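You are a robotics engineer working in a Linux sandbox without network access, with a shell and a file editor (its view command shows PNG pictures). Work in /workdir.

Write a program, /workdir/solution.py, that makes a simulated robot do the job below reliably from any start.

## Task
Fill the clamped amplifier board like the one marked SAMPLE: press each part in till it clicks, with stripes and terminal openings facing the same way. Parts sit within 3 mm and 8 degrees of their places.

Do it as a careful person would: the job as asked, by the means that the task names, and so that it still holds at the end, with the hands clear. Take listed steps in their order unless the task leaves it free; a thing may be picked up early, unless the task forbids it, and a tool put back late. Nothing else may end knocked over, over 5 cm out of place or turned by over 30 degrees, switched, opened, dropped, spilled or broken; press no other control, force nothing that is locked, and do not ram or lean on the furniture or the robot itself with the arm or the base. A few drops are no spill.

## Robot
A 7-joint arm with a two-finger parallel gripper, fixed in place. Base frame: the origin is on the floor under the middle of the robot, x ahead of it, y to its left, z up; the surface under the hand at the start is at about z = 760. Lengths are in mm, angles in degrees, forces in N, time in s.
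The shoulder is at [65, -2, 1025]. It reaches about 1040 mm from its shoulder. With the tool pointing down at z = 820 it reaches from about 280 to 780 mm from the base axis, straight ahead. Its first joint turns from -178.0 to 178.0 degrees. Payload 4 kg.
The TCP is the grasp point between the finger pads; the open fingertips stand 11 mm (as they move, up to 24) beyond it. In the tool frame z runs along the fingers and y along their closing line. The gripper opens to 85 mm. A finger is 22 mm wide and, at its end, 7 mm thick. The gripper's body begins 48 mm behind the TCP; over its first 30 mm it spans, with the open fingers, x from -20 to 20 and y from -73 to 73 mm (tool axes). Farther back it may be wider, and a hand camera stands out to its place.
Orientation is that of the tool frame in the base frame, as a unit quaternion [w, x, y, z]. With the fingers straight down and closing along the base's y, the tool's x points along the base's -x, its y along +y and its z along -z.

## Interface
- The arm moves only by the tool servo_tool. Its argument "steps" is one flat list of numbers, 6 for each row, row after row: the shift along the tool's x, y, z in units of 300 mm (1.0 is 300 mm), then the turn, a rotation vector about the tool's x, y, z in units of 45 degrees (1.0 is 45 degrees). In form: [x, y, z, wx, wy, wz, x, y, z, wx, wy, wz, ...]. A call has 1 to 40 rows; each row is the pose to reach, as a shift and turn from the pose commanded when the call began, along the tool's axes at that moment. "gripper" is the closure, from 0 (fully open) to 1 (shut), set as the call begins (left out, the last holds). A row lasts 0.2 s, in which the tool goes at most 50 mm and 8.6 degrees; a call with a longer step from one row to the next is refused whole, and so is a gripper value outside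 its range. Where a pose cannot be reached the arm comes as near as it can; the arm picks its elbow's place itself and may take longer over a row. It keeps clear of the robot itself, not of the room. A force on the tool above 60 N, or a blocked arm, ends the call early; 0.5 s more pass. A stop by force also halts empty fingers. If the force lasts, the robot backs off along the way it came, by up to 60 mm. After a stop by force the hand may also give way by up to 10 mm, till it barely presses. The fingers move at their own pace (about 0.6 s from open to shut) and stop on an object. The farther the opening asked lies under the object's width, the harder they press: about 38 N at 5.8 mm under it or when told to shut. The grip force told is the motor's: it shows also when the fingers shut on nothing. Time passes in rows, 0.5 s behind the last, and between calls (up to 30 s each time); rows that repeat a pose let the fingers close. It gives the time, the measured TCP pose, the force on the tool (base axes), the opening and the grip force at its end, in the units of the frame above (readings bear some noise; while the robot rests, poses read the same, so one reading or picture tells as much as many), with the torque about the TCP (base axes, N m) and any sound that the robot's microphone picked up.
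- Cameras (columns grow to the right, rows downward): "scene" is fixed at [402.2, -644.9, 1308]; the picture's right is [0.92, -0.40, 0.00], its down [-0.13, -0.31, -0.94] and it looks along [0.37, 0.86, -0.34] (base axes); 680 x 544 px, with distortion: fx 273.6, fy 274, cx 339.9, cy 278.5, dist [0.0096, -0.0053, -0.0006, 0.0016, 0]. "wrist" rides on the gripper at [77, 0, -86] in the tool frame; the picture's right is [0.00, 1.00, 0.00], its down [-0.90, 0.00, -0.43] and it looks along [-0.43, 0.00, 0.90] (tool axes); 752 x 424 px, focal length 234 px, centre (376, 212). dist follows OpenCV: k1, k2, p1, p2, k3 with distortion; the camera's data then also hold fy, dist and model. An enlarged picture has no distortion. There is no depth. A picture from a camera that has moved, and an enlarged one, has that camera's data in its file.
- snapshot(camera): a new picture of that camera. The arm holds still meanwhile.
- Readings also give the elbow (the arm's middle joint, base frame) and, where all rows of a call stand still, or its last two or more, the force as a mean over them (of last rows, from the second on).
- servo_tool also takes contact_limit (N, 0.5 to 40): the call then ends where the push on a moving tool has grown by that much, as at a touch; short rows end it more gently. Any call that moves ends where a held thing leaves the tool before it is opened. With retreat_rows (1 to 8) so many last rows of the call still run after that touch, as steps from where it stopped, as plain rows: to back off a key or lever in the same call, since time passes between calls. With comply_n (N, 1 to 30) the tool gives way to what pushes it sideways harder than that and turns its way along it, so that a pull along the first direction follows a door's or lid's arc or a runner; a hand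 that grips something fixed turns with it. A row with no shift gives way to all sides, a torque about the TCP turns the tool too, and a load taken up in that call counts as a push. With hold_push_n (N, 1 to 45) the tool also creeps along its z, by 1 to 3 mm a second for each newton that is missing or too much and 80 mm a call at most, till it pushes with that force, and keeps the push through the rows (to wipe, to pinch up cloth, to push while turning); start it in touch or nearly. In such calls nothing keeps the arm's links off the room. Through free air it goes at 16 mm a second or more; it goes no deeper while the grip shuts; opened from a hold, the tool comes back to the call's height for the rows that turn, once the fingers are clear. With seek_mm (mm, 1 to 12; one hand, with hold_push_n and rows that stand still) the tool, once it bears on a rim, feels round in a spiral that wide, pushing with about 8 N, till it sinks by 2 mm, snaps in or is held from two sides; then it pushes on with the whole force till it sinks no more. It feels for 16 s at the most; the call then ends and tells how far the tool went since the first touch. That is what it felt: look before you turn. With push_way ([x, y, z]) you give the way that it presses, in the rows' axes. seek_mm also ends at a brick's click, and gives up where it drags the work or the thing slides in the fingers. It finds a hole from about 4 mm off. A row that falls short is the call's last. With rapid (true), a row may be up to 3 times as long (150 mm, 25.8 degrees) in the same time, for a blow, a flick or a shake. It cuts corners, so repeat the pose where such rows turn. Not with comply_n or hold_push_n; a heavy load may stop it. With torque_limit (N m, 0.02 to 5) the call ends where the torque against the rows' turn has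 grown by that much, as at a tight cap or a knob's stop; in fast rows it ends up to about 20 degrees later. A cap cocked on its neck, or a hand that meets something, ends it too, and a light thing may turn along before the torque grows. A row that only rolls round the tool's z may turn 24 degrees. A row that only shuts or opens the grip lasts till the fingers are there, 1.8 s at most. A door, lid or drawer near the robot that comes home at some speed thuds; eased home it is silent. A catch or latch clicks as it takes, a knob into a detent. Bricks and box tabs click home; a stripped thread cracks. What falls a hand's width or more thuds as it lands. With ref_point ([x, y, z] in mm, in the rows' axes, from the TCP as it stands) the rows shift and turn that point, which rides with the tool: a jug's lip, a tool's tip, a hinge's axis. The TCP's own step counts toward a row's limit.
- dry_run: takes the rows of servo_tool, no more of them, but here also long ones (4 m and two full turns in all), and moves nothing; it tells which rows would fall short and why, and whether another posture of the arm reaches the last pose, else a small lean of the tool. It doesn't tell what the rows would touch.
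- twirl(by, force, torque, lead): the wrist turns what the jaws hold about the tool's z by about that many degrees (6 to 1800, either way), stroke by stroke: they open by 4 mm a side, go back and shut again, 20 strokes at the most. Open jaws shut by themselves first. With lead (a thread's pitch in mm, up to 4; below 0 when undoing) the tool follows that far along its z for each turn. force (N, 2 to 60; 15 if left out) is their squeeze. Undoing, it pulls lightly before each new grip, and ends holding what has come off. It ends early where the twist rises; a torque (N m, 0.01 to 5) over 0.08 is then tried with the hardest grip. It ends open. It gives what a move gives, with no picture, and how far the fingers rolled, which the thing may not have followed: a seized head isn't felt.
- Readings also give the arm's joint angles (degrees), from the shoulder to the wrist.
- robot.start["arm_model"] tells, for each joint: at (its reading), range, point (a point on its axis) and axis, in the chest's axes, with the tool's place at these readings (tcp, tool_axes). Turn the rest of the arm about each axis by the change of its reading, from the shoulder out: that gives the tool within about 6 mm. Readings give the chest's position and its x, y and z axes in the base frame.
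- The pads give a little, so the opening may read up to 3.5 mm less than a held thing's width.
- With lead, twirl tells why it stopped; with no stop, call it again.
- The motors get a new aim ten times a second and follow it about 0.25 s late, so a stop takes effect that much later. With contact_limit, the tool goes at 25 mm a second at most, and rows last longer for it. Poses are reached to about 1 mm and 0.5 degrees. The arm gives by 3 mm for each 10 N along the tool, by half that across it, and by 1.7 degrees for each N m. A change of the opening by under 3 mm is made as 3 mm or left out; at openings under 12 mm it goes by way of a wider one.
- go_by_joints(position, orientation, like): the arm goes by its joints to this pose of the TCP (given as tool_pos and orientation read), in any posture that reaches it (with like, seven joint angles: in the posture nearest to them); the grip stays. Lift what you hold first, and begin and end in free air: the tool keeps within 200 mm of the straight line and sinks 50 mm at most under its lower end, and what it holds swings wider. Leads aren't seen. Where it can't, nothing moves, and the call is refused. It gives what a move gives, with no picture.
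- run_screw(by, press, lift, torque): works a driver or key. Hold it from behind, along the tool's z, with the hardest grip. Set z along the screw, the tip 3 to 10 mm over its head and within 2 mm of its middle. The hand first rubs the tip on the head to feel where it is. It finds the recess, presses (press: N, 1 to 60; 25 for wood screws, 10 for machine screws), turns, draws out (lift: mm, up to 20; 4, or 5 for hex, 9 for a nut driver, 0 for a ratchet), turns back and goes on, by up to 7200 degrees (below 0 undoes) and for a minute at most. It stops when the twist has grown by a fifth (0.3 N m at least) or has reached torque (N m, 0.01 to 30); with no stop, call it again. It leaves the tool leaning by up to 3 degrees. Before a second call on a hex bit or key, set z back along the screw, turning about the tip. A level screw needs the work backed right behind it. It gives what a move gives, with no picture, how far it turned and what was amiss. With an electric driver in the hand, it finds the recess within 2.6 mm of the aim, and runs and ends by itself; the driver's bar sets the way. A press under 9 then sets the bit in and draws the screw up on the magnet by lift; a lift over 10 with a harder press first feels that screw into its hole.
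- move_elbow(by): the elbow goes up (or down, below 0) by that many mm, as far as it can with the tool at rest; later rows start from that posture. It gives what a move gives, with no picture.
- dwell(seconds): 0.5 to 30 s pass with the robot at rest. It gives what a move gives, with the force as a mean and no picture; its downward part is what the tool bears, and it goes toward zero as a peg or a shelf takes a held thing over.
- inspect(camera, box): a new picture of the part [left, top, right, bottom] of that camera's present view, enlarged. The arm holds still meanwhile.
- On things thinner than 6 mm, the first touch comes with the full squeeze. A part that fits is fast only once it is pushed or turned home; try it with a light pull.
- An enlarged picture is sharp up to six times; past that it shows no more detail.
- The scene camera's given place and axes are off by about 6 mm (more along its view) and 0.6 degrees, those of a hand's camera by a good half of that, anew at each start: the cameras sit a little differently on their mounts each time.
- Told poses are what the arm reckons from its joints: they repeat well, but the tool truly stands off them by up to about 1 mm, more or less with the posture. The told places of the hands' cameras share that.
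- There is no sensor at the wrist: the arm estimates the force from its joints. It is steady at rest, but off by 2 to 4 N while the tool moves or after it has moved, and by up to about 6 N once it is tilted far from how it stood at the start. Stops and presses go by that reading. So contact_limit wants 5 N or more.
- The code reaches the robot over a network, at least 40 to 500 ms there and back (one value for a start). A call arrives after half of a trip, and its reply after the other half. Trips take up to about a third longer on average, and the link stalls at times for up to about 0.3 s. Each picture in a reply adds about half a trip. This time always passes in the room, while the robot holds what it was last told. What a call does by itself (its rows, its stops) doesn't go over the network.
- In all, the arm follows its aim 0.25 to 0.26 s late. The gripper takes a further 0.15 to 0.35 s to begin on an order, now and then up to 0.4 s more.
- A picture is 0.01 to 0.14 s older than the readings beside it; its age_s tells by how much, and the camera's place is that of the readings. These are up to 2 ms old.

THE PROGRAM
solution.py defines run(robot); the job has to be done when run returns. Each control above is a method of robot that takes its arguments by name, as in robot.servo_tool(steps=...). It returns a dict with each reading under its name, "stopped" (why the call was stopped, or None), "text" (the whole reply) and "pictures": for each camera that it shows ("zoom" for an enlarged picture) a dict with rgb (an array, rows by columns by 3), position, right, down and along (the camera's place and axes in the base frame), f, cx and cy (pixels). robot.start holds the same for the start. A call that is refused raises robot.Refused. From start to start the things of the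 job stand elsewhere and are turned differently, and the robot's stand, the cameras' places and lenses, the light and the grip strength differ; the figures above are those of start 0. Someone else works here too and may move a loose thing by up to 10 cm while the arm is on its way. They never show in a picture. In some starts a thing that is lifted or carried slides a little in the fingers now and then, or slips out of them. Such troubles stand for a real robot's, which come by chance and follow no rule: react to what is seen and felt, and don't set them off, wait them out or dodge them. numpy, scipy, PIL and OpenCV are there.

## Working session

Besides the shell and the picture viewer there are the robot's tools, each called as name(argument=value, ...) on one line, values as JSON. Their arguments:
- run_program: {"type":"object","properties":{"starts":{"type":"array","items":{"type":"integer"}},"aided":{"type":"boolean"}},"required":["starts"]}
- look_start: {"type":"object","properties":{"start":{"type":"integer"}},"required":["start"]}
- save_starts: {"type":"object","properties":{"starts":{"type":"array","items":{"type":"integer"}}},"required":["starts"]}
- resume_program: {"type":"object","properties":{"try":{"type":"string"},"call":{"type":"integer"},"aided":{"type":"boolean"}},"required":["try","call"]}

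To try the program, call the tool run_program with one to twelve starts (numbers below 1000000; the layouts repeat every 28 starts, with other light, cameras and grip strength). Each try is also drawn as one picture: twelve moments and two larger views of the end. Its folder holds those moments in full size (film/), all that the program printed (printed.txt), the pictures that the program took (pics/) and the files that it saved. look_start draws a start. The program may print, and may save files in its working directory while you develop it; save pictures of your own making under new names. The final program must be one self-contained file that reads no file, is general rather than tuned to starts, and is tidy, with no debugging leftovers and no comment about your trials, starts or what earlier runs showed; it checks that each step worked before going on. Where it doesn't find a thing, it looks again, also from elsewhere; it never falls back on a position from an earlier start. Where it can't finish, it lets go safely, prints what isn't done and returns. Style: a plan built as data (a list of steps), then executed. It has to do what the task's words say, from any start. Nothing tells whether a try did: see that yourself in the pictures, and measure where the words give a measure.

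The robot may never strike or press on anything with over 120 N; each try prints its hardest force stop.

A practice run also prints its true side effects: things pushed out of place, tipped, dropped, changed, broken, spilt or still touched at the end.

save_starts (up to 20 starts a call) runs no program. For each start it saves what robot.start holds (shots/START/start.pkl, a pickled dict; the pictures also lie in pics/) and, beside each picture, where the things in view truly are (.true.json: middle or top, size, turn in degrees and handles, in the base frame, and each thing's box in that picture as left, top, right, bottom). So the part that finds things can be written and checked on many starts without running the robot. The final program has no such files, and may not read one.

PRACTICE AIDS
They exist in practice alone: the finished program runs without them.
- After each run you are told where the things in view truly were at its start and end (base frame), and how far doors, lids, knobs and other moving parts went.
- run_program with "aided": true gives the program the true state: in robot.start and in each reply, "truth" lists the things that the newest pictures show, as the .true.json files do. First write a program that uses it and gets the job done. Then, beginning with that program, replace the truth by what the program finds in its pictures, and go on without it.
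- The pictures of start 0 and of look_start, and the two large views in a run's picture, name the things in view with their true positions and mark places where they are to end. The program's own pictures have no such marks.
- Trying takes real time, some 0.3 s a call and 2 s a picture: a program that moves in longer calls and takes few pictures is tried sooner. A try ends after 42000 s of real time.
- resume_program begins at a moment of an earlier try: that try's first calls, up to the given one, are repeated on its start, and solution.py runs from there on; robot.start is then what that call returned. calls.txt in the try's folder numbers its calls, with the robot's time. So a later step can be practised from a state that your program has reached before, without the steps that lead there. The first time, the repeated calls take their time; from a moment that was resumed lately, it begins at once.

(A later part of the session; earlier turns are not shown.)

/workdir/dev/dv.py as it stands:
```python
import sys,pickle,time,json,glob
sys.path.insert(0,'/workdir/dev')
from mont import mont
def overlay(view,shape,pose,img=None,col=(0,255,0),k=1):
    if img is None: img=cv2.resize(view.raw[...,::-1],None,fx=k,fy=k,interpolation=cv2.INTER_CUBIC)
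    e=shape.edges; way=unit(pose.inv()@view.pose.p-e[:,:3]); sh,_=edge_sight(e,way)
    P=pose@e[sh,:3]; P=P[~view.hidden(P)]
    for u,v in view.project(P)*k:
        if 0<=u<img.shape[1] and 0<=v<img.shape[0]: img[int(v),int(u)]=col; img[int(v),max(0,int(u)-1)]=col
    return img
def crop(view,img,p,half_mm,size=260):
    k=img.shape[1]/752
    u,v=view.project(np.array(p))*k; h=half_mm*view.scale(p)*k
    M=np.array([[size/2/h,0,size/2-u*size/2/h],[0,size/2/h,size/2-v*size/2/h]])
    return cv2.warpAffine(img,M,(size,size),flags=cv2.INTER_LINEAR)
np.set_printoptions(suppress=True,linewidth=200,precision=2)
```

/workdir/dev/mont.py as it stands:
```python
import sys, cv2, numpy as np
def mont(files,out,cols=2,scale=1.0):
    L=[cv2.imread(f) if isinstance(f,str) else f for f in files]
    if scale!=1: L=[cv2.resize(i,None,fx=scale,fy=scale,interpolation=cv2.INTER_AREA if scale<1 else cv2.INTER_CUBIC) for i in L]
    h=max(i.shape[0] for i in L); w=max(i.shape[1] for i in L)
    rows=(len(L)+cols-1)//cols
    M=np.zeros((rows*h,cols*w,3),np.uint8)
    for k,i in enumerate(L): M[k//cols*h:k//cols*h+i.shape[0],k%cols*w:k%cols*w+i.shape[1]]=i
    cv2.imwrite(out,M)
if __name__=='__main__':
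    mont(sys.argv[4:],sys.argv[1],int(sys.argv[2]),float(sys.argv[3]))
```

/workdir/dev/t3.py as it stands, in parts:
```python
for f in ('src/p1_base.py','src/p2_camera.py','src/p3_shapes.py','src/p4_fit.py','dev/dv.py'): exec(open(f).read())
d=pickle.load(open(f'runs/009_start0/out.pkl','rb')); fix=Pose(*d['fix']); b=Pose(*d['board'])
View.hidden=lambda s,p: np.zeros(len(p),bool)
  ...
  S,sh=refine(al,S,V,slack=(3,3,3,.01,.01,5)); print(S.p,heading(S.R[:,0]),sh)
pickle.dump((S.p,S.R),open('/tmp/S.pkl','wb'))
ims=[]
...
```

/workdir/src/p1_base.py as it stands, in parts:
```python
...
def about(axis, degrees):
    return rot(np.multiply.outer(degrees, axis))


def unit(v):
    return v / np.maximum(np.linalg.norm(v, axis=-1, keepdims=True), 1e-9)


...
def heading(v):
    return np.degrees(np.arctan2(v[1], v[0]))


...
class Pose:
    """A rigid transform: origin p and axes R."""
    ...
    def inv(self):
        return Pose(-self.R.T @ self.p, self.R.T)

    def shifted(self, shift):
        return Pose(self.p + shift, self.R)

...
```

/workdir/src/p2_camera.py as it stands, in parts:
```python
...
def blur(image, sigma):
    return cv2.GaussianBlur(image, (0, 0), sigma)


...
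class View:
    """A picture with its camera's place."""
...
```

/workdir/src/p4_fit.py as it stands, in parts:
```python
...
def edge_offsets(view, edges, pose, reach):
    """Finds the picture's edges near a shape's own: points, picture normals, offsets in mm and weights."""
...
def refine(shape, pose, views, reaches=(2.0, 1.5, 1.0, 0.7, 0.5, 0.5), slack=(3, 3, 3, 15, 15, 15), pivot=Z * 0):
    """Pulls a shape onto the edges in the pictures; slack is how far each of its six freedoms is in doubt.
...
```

View /tmp/m.png

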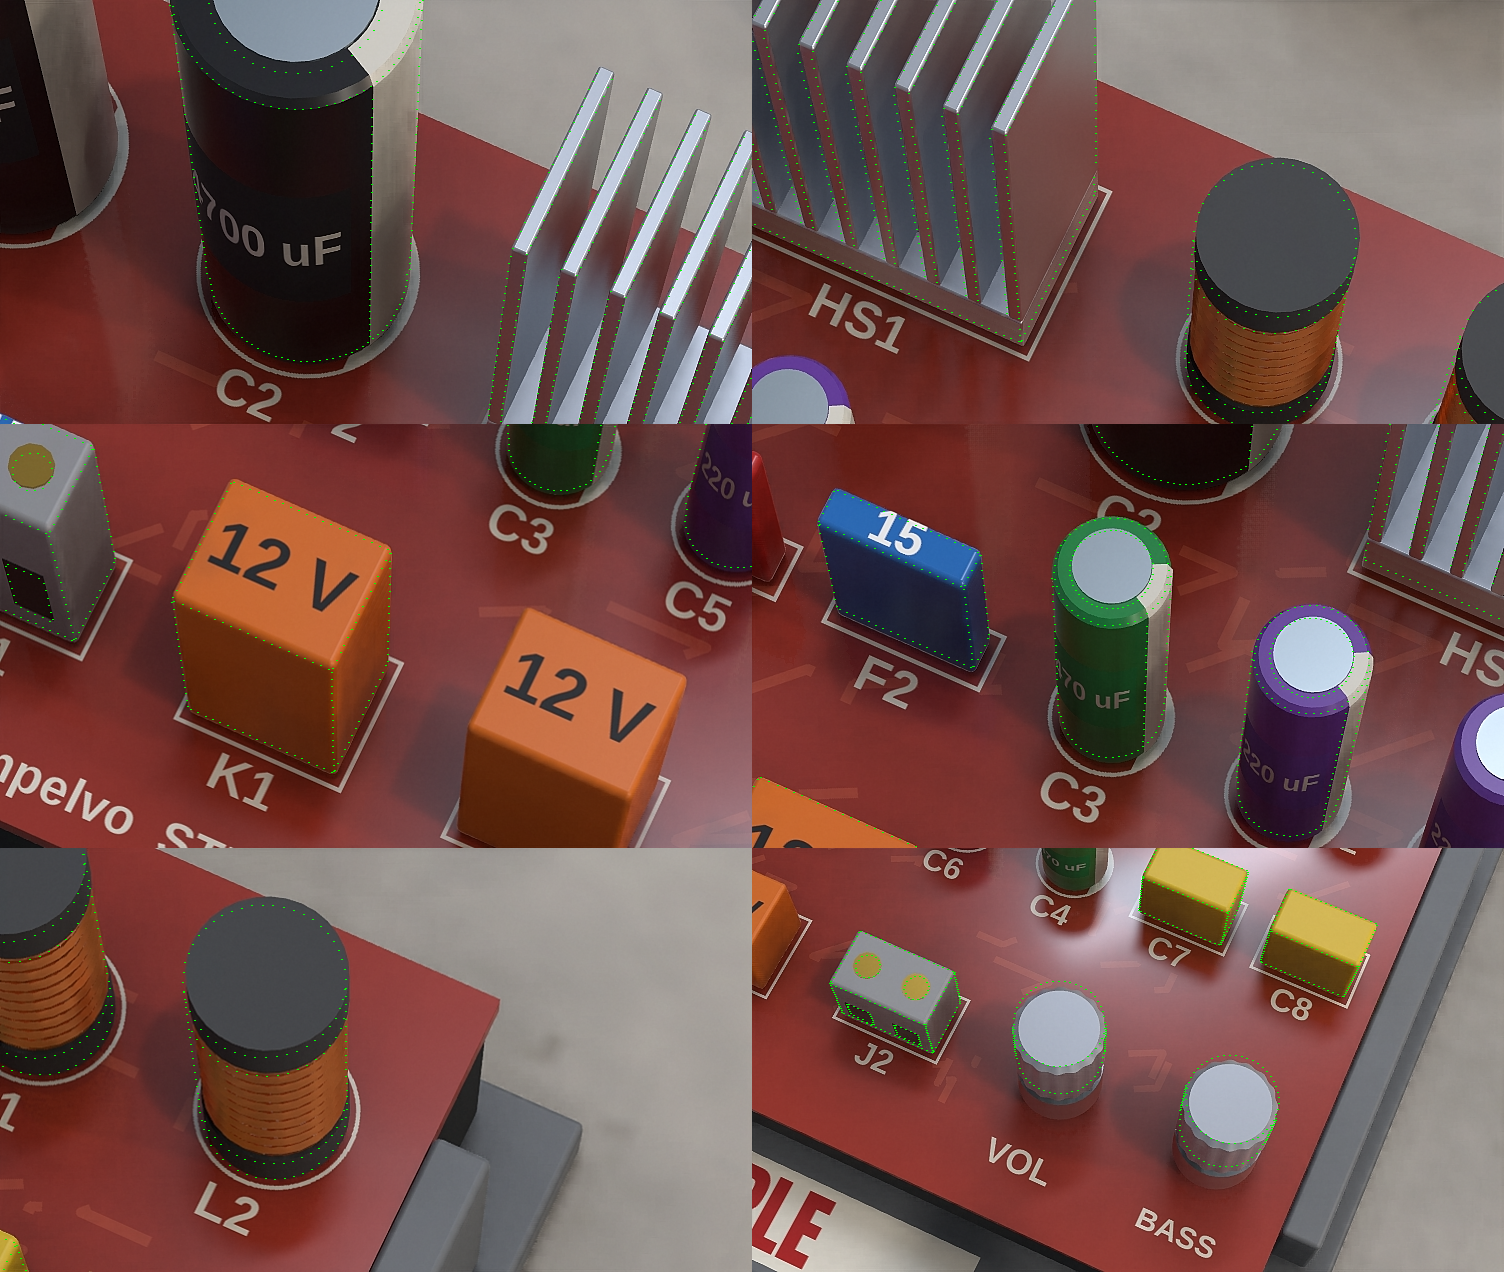

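```bash
cd /workdir; cat > src/p3_shapes.py <<'EOF'


# ---------------------------------------------------------------- shapes of the parts

PAINTS = ["red", "blue", "yellow", "orange", "green", "purple", "dark", "grey", "white", "metal", "any"]
HUES = {"red": (358, 12), "blue": (212, 20), "yellow": (47, 11), "orange": (23, 11), "green": (135, 30),
        "purple": (270, 22)}
PIN = 6.0
PIN_WIDTH = 1.4
SHARP, OUTLINE = 0, 1


class Box:
    """A solid block between two corners, given in a frame."""

    def __init__(self, frame, low, high, name=""):
        low, high = np.array(low, float), np.array(high, float)
        self.pose, self.half, self.name = frame @ Pose((low + high) / 2), np.abs(high - low) / 2, name

    def corners(self):
        return self.pose @ (self.half * (np.indices((2, 2, 2)).reshape(3, -1).T * 2 - 1))

    def distance(self, points):
        """Distance of the points from the block, negative inside it."""
        gap = np.abs(self.pose.inv() @ points) - self.half
        return np.linalg.norm(np.maximum(gap, 0), axis=-1) + np.minimum(gap.max(-1), 0)

    def top(self):
        return self.pose.p[2] + self.half[2]


def rectangle(width, depth, z=0.0):
    return np.array([[-1, -1, 0], [1, -1, 0], [1, 1, 0], [-1, 1, 0]]) * [width / 2, depth / 2, 0] + z * Z


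def circle(radius, sides, z=0.0):
    return radius * about(Z, np.arange(sides) * 360 / sides) @ X + z * Z


def spread(length, pitch):
    """Evenly spread fractions of a length, about a pitch apart."""
    count = max(1, int(round(length / pitch)))
    return (np.arange(count) + 0.5) / count


class Shape:
    """Sample points on a thing's painted faces and on its edges.

    skin rows: point, normal, area, paint.
    edge rows: point, tangent, both faces' normals, SHARP or OUTLINE, weight, and a gate with its limit:
    the sample is hidden by the thing itself unless the cosine between gate and line of sight exceeds the limit.
    """

    def __init__(self, pitch):
        self.pitch, self.skin, self.edges = pitch, [], []

    def dot(self, point, normal, area, paint):
        name = paint(point, normal) if callable(paint) else paint
        self.skin.append([*point, *normal, area, PAINTS.index(name)])

    def line(self, a, b, normal, other, kind=SHARP, weight=1.0, gate=Z, limit=-2.0):
        a, b = np.array(a, float), np.array(b, float)
        length = np.linalg.norm(b - a)
        steps = spread(length, self.pitch)
        for t in steps:
            self.edges.append([*(a + t * (b - a)), *((b - a) / length), *normal, *other, kind,
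                               weight * length / len(steps), *gate, limit])

    def mark(self, corners, normal, weight=1.0):
        """The border of a mark on a flat face."""
        for a, b in zip(corners, np.roll(corners, -1, 0)):
            self.line(a, b, normal, normal, weight=weight)

    def block_edges(self, low, high, bevel=0.2):
        middle, half = np.add(low, high) / 2, np.subtract(high, low) / 2
        for axis in range(3):
            along, one, two = np.roll(np.eye(3), -axis, 0)
            for a, b in ((one, two), (one, -two), (-one, two), (-one, -two)):
                centre = middle + (a + b) * (half - bevel)
                self.line(centre - along * half, centre + along * half, a, b)

    def block_faces(self, low, high, paint):
        middle, size = np.add(low, high) / 2, np.subtract(high, low)
        for axis in range(3):
            normal, one, two = np.roll(np.eye(3), -axis, 0)
            across, along = spread(size @ one, self.pitch) - 0.5, spread(size @ two, self.pitch) - 0.5
            area = (size @ one) * (size @ two) / len(across) / len(along)
            for side, s, t in product((-1, 1), across, along):
                self.dot(middle + size * (side * normal / 2 + s * one + t * two), side * normal, area, paint)

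    def ring(self, radius, z, first, second, weight=1.0):
        """A circular edge between two faces whose normals are given as (outward, upward)."""
        sides = max(8, int(2 * np.pi * radius / self.pitch))
        for out in circle(1, sides):
            self.edges.append([*(out * radius + z * Z), -out[1], out[0], 0, *(first[0] * out + first[1] * Z),
                               *(second[0] * out + second[1] * Z), SHARP, weight * 2 * np.pi * radius / sides, *Z, -2])

    def lathe(self, profile, paint):
        """A round body from its (radius, height) profile, given from the bottom up."""
        profile = np.array(profile, float)
        normals = unit(np.diff(profile, axis=0)[:, ::-1] * [1, -1])
        for (radius, z), first, second in zip(profile[1:-1], normals, normals[1:]):
            self.ring(radius, z, first, second)
        for a, b, normal in zip(profile, profile[1:], normals):
            length = np.linalg.norm(b - a)
            steps = spread(length, self.pitch)
            for radius, z in a + steps[:, None] * (b - a):
                sides = max(3, int(round(2 * np.pi * radius / self.pitch)))
                for out in circle(1, sides):
                    area = 2 * np.pi * radius / sides * length / len(steps)
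                    self.dot(out * radius + z * Z, normal[0] * out + normal[1] * Z, area, paint)
            if normal[0] > 0.9:
                outs = circle(1, 48 if self.pitch < 2 else 16)
                for before, out, after in zip(np.roll(outs, 1, 0), outs, np.roll(outs, -1, 0)):
                    self.line(out * a[0] + a[1] * Z, out * b[0] + b[1] * Z, unit(before + out), unit(out + after),
                              OUTLINE)

    def pin(self, x, width, shade):
        """A pin under a body that reaches about `shade` mm beyond it."""
        corners = rectangle(width, PIN_WIDTH)
        for top, corner in product(np.arange(0, PIN, 2.0), corners):
            at = corner + [x, 0, -top]
            self.line(at, at - 2 * Z, X * np.sign(corner), Y * np.sign(corner), OUTLINE, 1.5, -Z,
                      -np.sin(np.arctan((top + 0.3) / shade)))
        tip = corners + [x, 0, -PIN]
        for a, b in zip(tip, np.roll(tip, -1, 0)):
            self.line(a, b, unit(np.cross(b - a, Z)), -Z, OUTLINE, 1.5, -Z, -np.sin(np.arctan(PIN / shade)))

    def finish(self):
        self.skin = np.array(self.skin, np.float32).reshape(-1, 8)
        self.edges = np.array(self.edges, np.float32)
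        return self


class Kind:
    """A kind of part. Its frame: origin under the body's middle, z up, x along its row of pins."""

    def __init__(self, name, style, size, paint, spacing=0.0, pin_width=PIN_WIDTH):
        self.name, self.style, self.paint, self.spacing, self.pin_width = name, style, paint, spacing, pin_width
        self.size = np.array(size, float)
        self.width, self.depth, self.height = size
        self.low, self.high = self.size * [-0.5, -0.5, 0], self.size * [0.5, 0.5, 1]
        self.round = style in ("can", "choke", "knob")
        self.keyed = style in ("can", "terminal")
        self.pin = PIN if spacing else 0.0
        self.middle = Z * self.height / 2
        self.rough, self.fine = self.build(max(2.5, self.width / 7)), self.build(1.0)
        base = circle(self.width / 2, 16) if self.round else rectangle(self.width, self.depth)
        self.body = np.vstack([base, base + self.height * Z])
        self.tips = np.array([[x, 0, -self.pin] for x in (-spacing / 2, spacing / 2)])
        self.hull = np.vstack([self.body, self.tips])
        self.cloud = np.vstack([self.hull, self.tips * [1, 1, 0.5], self.rough.skin[:, :3]])

    def build(self, pitch):
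        shape = Shape(pitch)
        getattr(self, "build_" + self.style)(shape)
        for x in (-self.spacing / 2, self.spacing / 2) if self.spacing else ():
            shape.pin(x, self.pin_width, (self.width + self.depth) / 4)
        return shape.finish()

    def chamfered(self, chamfer):
        radius, top = self.width / 2, self.height
        return [(0, 0), (radius - chamfer, 0), (radius, chamfer), (radius, top - chamfer), (radius - chamfer, top),
                (0, top)]

    def build_block(self, shape):
        shape.block_edges(self.low, self.high)
        shape.block_faces(self.low, self.high, self.paint)

    def build_terminal(self, shape):
        """A block with two brass screws on top and two openings toward -y."""
        def paint(point, normal):
            near = abs(abs(point[0]) - 5) < 2.4
            if near and normal[2] > 0.5 and abs(point[1]) < 2.4:
                return "yellow"
            return "dark" if near and normal[1] < -0.5 and 2 < point[2] < 8 else "grey"
        shape.block_edges(self.low, self.high)
        shape.block_faces(self.low, self.high, paint)
        for x in (-5, 5):
            shape.mark(circle(2.4, 8, self.height) + x * X, Z)
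            shape.mark(rectangle(5, 6)[:, [0, 2, 1]] + [x, -self.depth / 2, 5], -Y)

    def build_can(self, shape):
        """A sleeved cylinder with a bare top and a white stripe toward +x."""
        radius, stripe = self.width / 2, D['stripe']

        def paint(point, normal):
            if normal[2] > 0.9 and np.hypot(*point[:2]) < D['lid'] * radius:
                return "metal"
            return "white" if normal[2] > -0.9 and abs(heading(point)) < stripe else self.paint
        shape.lathe(self.chamfered(D['chamfer']), paint)
        shape.ring(D['lid'] * radius, self.height, (0, 1), (0, 1))
        for out in about(Z, np.array([-stripe, stripe])) @ X:
            shape.line(out * radius + Z, out * radius + Z * (self.height - 1), out, out, weight=1.5)

    def build_choke(self, shape):
        """Copper windings between two dark flanges."""
        radius, top, flange = self.width / 2, self.height, D['flange']
        shape.lathe([(0, 0), (radius, 0), (radius, flange), (radius, top - flange), (radius, top), (0, top)],
                    lambda point, normal: "orange" if flange < point[2] < top - flange else "dark")

    def build_knob(self, shape):
        """A ribbed cylinder with a bore underneath."""
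        shape.lathe(self.chamfered(D['kc']), "metal")
        shape.ring(D['bore'], 0, (0, -1), (0, -1), weight=2.0)

    def build_fins(self, shape):
        """A base plate with eight fins across it."""
        plate, fin = 4.0, 1.6
        shape.block_faces(self.low, self.high, lambda p, n: "metal" if p[2] < plate or abs(n[0]) > 0.5 else "any")
        shape.block_edges(self.low, [*self.high[:2], plate], bevel=0)
        shape.edges = [edge for edge in shape.edges if edge[2] < plate - 0.2]
        for x, side in product(np.linspace(-1, 1, 8) * (self.width - fin) / 2, (-1, 1)):
            at = np.array([x + side * fin / 2, self.depth / 2, self.height])
            outer = abs(at[0]) > self.width / 2 - 0.1
            weight = 1.0 if outer else 0.3
            shape.line(at * [1, -1, 1], at, Z, side * X if outer else Z, weight=weight)
            for way in (-1, 1):
                top = at * [1, way, 1]
                shape.line([*top[:2], plate], top, way * Y, side * X if outer else way * Y, weight=weight)

    def box(self, pose, name=""):
        return Box(pose, self.low, self.high, name)

    def rests(self):
        """The ways it can lie or stand, before turning about the vertical."""
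        rolls = {"can": range(0, 360, 45), "choke": (0, 45, 90, 135), "knob": (0,), "terminal": (0, 90, 180)}
        lying = [about(X, 90) @ about(Z, roll) for roll in rolls.get(self.style, (0, 90))]
        return np.array(lying + [np.eye(3), about(X, 180)])


D=dict(stripe=28,lid=.7,chamfer=.8,flange=3,kc=.8,bore=3)
RED_FUSE = Kind("red fuse", "block", (19, 5, 12), "red", 9.2, 5.2)
BLUE_FUSE = Kind("blue fuse", "block", (19, 5, 12), "blue", 9.2, 5.2)
FILM = Kind("film capacitor", "block", (18, 10, 15), "yellow", 11)
RELAY = Kind("relay", "block", (20, 16, 16), "orange", 12)
TERMINAL = Kind("terminal block", "terminal", (20, 12, 15), "grey", 10)
GREEN_CAN = Kind("green capacitor", "can", (13, 13, 20), "green", 5.2)
PURPLE_CAN = Kind("purple capacitor", "can", (13, 13, 20), "purple", 5.2)
BIG_CAN = Kind("large capacitor", "can", (25, 25, 35), "dark", 10)
CHOKE = Kind("choke", "choke", (18, 18, 18), "orange", 8)
HEAT_SINK = Kind("heat sink", "fins", (40, 22, 29), "metal", 24)
KNOB = Kind("knob", "knob", (16, 16, 15), "metal")
KINDS = [RED_FUSE, BLUE_FUSE, FILM, RELAY, GREEN_CAN, PURPLE_CAN, CHOKE, BIG_CAN, HEAT_SINK, TERMINAL, KNOB]
EOF
sed -i '1i from itertools import product\n' src/p1_base.py
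cat > dev/t4.py <<'EOF'
for f in ('src/p1_base.py','src/p2_camera.py','src/p3_shapes.py','src/p4_fit.py','dev/dv.py'): exec(open(f).read())
d=pickle.load(open(f'runs/009_start0/out.pkl','rb')); fix=Pose(*d['fix']); b=Pose(*d['board']); S=Pose(*pickle.load(open('/tmp/S.pkl','rb')))
View.hidden=lambda s,p: np.zeros(len(p),bool)
def mk(v,fix=fix):
    w=View(v['cam'],fix); w.tone=blur(np.log(w.rgb+12),0.7); return w
A=[mk(v) for v in d['views']]; V=A[7:15]
def score(shape,pose,views,free=True):
    f=t=0
    for v in views:
        p=refine(shape,pose,[v],reaches=(1,.6,.4),slack=(1,1,.01,.01,.01,.01))[0] if free else pose
        _,_,o,w,s=edge_offsets(v,shape.edges,p,.6); f+=(w*s*np.exp(-(o/.2)**2)).sum(); t+=w.sum()
    return f/t
def fit(name,build,x,steps,free=True):
    x=np.array(x,float); steps=np.array(steps,float); ev=lambda x: np.mean([score(s,p,v,free) for s,p,v in build(x)])
    best=ev(x)
    for sc in (1,1,.5,.5,.25):
        for i in range(len(x)):
            for sg in (1,-1):
                while True:
                    y=x.copy(); y[i]+=sg*sc*steps[i]; e=ev(y)
                    if e<=best: break
                    x,best=y,e
    print(name,x,round(best,2),flush=True); return x
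class K(Kind):
    def build(s,p): return Kind.build(s,1.0) if p==1 else Shape(1).finish()
def can(x,pl):
    D.update(stripe=x[2],lid=x[3],chamfer=x[4]); k=K('','can',(x[0],x[0],x[1]),'dark'); return [(k.fine,S@Pose([a,c,0]),v) for a,c,v in pl]
fit('slim',lambda x:can(x,[(-33,3,[V[4]]),(-9,3,[V[4]])]),[13,20,28,.7,.8],[.2,.3,2,.02,.2])
fit('big',lambda x:can(x,[(-42,45,[V[0]])]),[25,35,28,.7,1.2],[.2,.3,2,.02,.2])
def ch(x):
    D.update(flange=x[2]); k=K('','choke',(x[0],x[0],x[1]),'dark'); return [(k.fine,S@Pose([54,45,0]),[V[1]]),(k.fine,S@Pose([86,45,0]),[V[2]])]
fit('choke',ch,[18,18,3],[.2,.3,.2])
def kn(x):
    D.update(kc=x[2]); k=K('','knob',(x[0],x[0],x[1]),'dark'); return [(k.fine,S@Pose([a,-40,x[3]-x[1]]),V[6:8]) for a in x[4:6]]
x=fit('knob',kn,[16,14,1,26,56,88],[.2,.5,.2,.5,.3,.3],False)
ims=[]
im=V[7].raw[...,::-1].copy(); im=cv2.resize(im,None,fx=2,fy=2)
for s,p,_ in kn(x): overlay(V[7],s,p,im,k=2)
ims.append(im[100:600,100:850])
def pot(x):
    s=Shape(1); s.ring(x[0],x[1],(0,1),(1,0)); s.ring(x[2],x[3],(0,1),(1,0)); s.finish()
    return [(s,b@Pose([a,-40,0]),A[1:7]+A[15:17]) for a in x[4:6]]
best=max([[8,h,2.5,t,56,88] for h in np.arange(5,11,.5) for t in np.arange(18,28,1)],key=lambda x:sum(score(*q,False) for q in pot(x)))
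x=fit('pot',pot,best,[.2,.3,.2,.3,.3,.3],False)
im=cv2.resize(A[15].raw[...,::-1],None,fx=2,fy=2)
for s,p,_ in pot(x): overlay(A[15],s,p,im,k=2)
ims.append(im[150:650,400:1150])
mont(ims,'/tmp/m.png',2,1)
EOF
time python3 dev/t4.py
```

```text
slim [13.2  19.85 28.    0.67  0.65] 0.8
big [25.1  35.67 28.    0.74  1.1 ] 0.69
choke [17.95 18.98  3.  ] 0.83
knob [16.1  16.    1.05 26.5  56.   88.  ] 0.68
pot [ 8.05  8.78  2.   20.52 56.   88.15] 0.4
real	0m9.162s
user	0m8.854s
sys	0m0.448s
```

View /tmp/m.png

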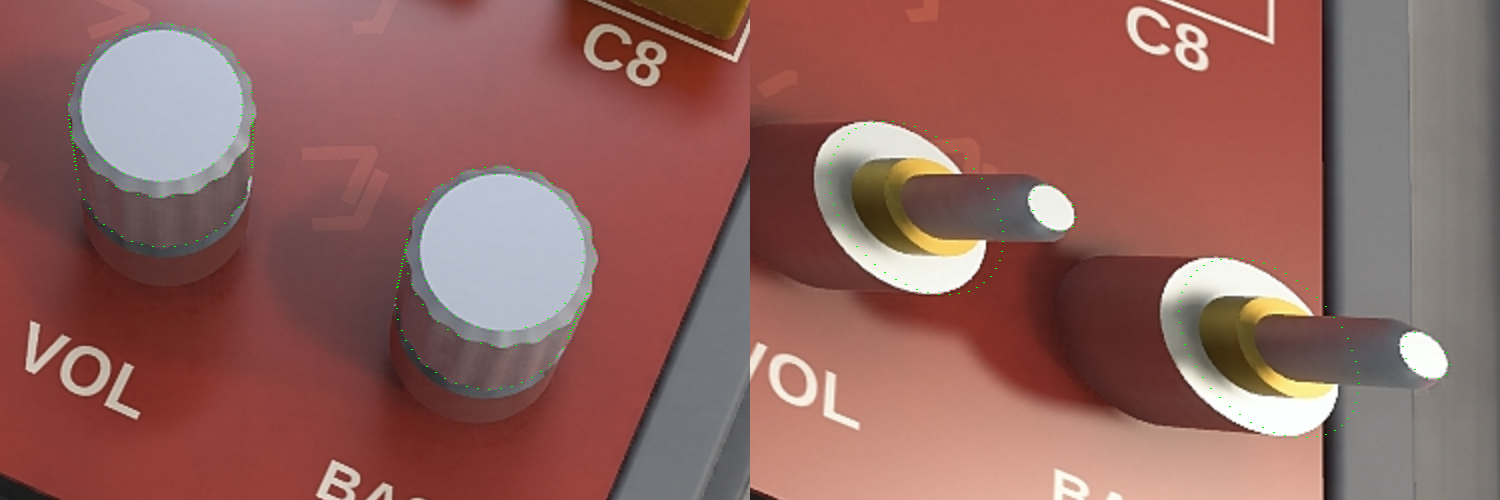

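```bash
cd /workdir; python3 - <<'EOF'
s=open('src/p3_shapes.py').read()
s=s.replace("radius, stripe = self.width / 2, D['stripe']","radius, stripe = self.width / 2, 28.0\n        lid = 0.82 * radius - 1").replace("D['lid'] * radius","lid").replace("D['chamfer']","0.2 + radius / 14").replace("D['flange']","3.0").replace("D['kc']","1.0").replace("D['bore']","3.4")
s=s.replace("D=dict(stripe=28,lid=.7,chamfer=.8,flange=3,kc=.8,bore=3)\n","").replace("(18, 18, 18)","(18, 18, 18.4)").replace("(25, 25, 35)","(25, 25, 35.2)").replace("(16, 16, 15)","(16, 16, 16)")
open('src/p3_shapes.py','w').write(s)
t=open('dev/t4.py').read()
t=t[:t.index("class K(")]+'''
cal=pickle.load(open('/tmp/cal.pkl','rb'))
DS={}
for s in range(6):
    dd=pickle.load(open(f'runs/008_start{s}/out.pkl','rb')); fx=Pose(*cal[s][:2])
    DS[s]=([mk(v,fx) for v in dd['views']],Pose(*cal[s][2:]),Pose(*dd['B']),[v['opening'] for v in dd['views']])
def top(lo,hi):
    s=Shape(4); s.mark(rectangle(hi[0]-lo[0],hi[1]-lo[1],hi[2])+[(hi[0]+lo[0])/2,(hi[1]+lo[1])/2,0],Z); return s.finish()
for s in range(6):
    W,bb,F,_=DS[s]
    F=Pose([*F.p[:2],775],bb.R); best=None
    for w,h in product(range(220,250,5),range(165,190,5)):
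        p,sh=refine(top((-w/2,-h/2,0),(w/2,h/2,0)),F,W[9:18],reaches=(10,6,3,1.5),slack=(20,20,10,.01,.01,.01))
        if best is None or sh>best[0]: best=(sh,w,h,p)
    _,w,h,p=best
    x=fit(f'foam{s} {(bb.inv()@p.p).round(1)}',lambda x:[(top((-x[0]/2,-x[1]/2,0),(x[0]/2,x[1]/2,0)),p.shifted(bb.R@x[2:]),W[9:18])],[w,h,0,0,0],[1,1,.5,.5,.5],False)
W,bb,_,_=DS[2]
def bx(lo,hi):
    s=Shape(2); s.block_edges(lo,hi); return s.finish()
ims=[]
for v in (W[1],W[4],W[5],A[16]):
    B_=bb if v is not A[16] else b
    im=v.raw[...,::-1].copy()
    overlay(v,bx((-118,-95,-22),(118,73,-16)),B_,im); overlay(v,bx((105,-50,-16),(113,50,0)),B_,im,(255,255,0));overlay(v,bx((-113,-50,-16),(-105,50,0)),B_,im,(255,255,0))
    ims.append(im)
def fingers(w,x):
    s=Shape(1); tip=np.sqrt(57.15**2-(w/2-6)**2)-33+x[0]
    for sd in (-1,1):
        a,c=sd*(w/2+x[1]),sd*(w/2+x[2])
        s.line([x[3],a,tip-2],[x[3],a,tip-30],X,X); s.line([x[3],c,tip-2],[x[3],c,tip-30],X,X)
        s.line([x[3]-x[4],a+sd*.5,tip],[x[3]-x[4],c-sd*.5,tip],X,X,weight=2)
        s.line([-x[3],a,tip-3],[-x[3],a,tip-22],X,X)
    return s.finish()
def fb(x):
    return [(fingers(DS[s][3][i],x),DS[s][0][i].tool,[DS[s][0][i]]) for s in range(6) for i in (-1,-2)]
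x=fit('finger',fb,[0,0,6.35,11,0.5],[.3,.2,.2,.2,0],True)
for s in range(6):
    for i in (-1,-2):
        v=DS[s][0][i]; p,sh=refine(fingers(DS[s][3][i],x),v.tool,[v],slack=(3,3,3,.01,.01,.01)); print(s,DS[s][3][i],(v.tool.inv()@p).p,round(sh,2))
for i in (-1,-2): ims.append(overlay(W[i],fingers(DS[2][3][i],x),W[i].tool))
mont(ims,'/tmp/m.png',2,1)
'''
open('dev/t5.py','w').write(t)
EOF
time python3 dev/t5.py
```

```text
foam0 [262.2  -5.9  -9.6] [220.   183.75   0.    -0.5    0.  ] 0.28
foam1 [256.3 -15.9  -8.9] [220. 165.   0.   0.   0.] 0.23
foam2 [268.1 -15.7  -9.1] [240. 165.   0.   0.   0.] 0.44
foam3 [269.9 -15.5  -8.8] [236.5  165.25  -0.12   0.    -0.75] 0.5
foam4 [270.4  -5.3  -8.7] [236.25 185.    -0.12   0.    -0.62] 0.48
foam5 [270.2  -8.1  -8.8] [235.5 180.    0.    0.   -0.5] 0.51
finger [ 0.3  -0.15  6.4  10.85  0.5 ] 0.75
0 21.1 [ 1.22  0.26 -3.93] 0.99
0 60.5 [ 0.18  0.31 -2.29] 0.97
1 21.3 [ 1.07  0.04 -4.04] 0.97
1 59.9 [ 0.97  0.06 -3.96] 0.96
2 21.1 [ 1.28 -0.03 -4.15] 0.99
2 59.2 [ 0.46 -0.07 -2.85] 0.98
3 21.2 [ 1.21 -0.03 -4.28] 0.98
3 60.1 [ 0.66  0.01 -3.46] 0.95
4 21.1 [ 1.36 -0.06 -4.54] 0.97
4 60.1 [ 0.58 -0.07 -3.31] 0.96
5 21.3 [ 0.88  0.15 -3.8 ] 0.99
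5 59.3 [ 0.49  0.12 -3.27] 0.97
real	0m13.139s
user	0m11.564s
sys	0m1.656s
```

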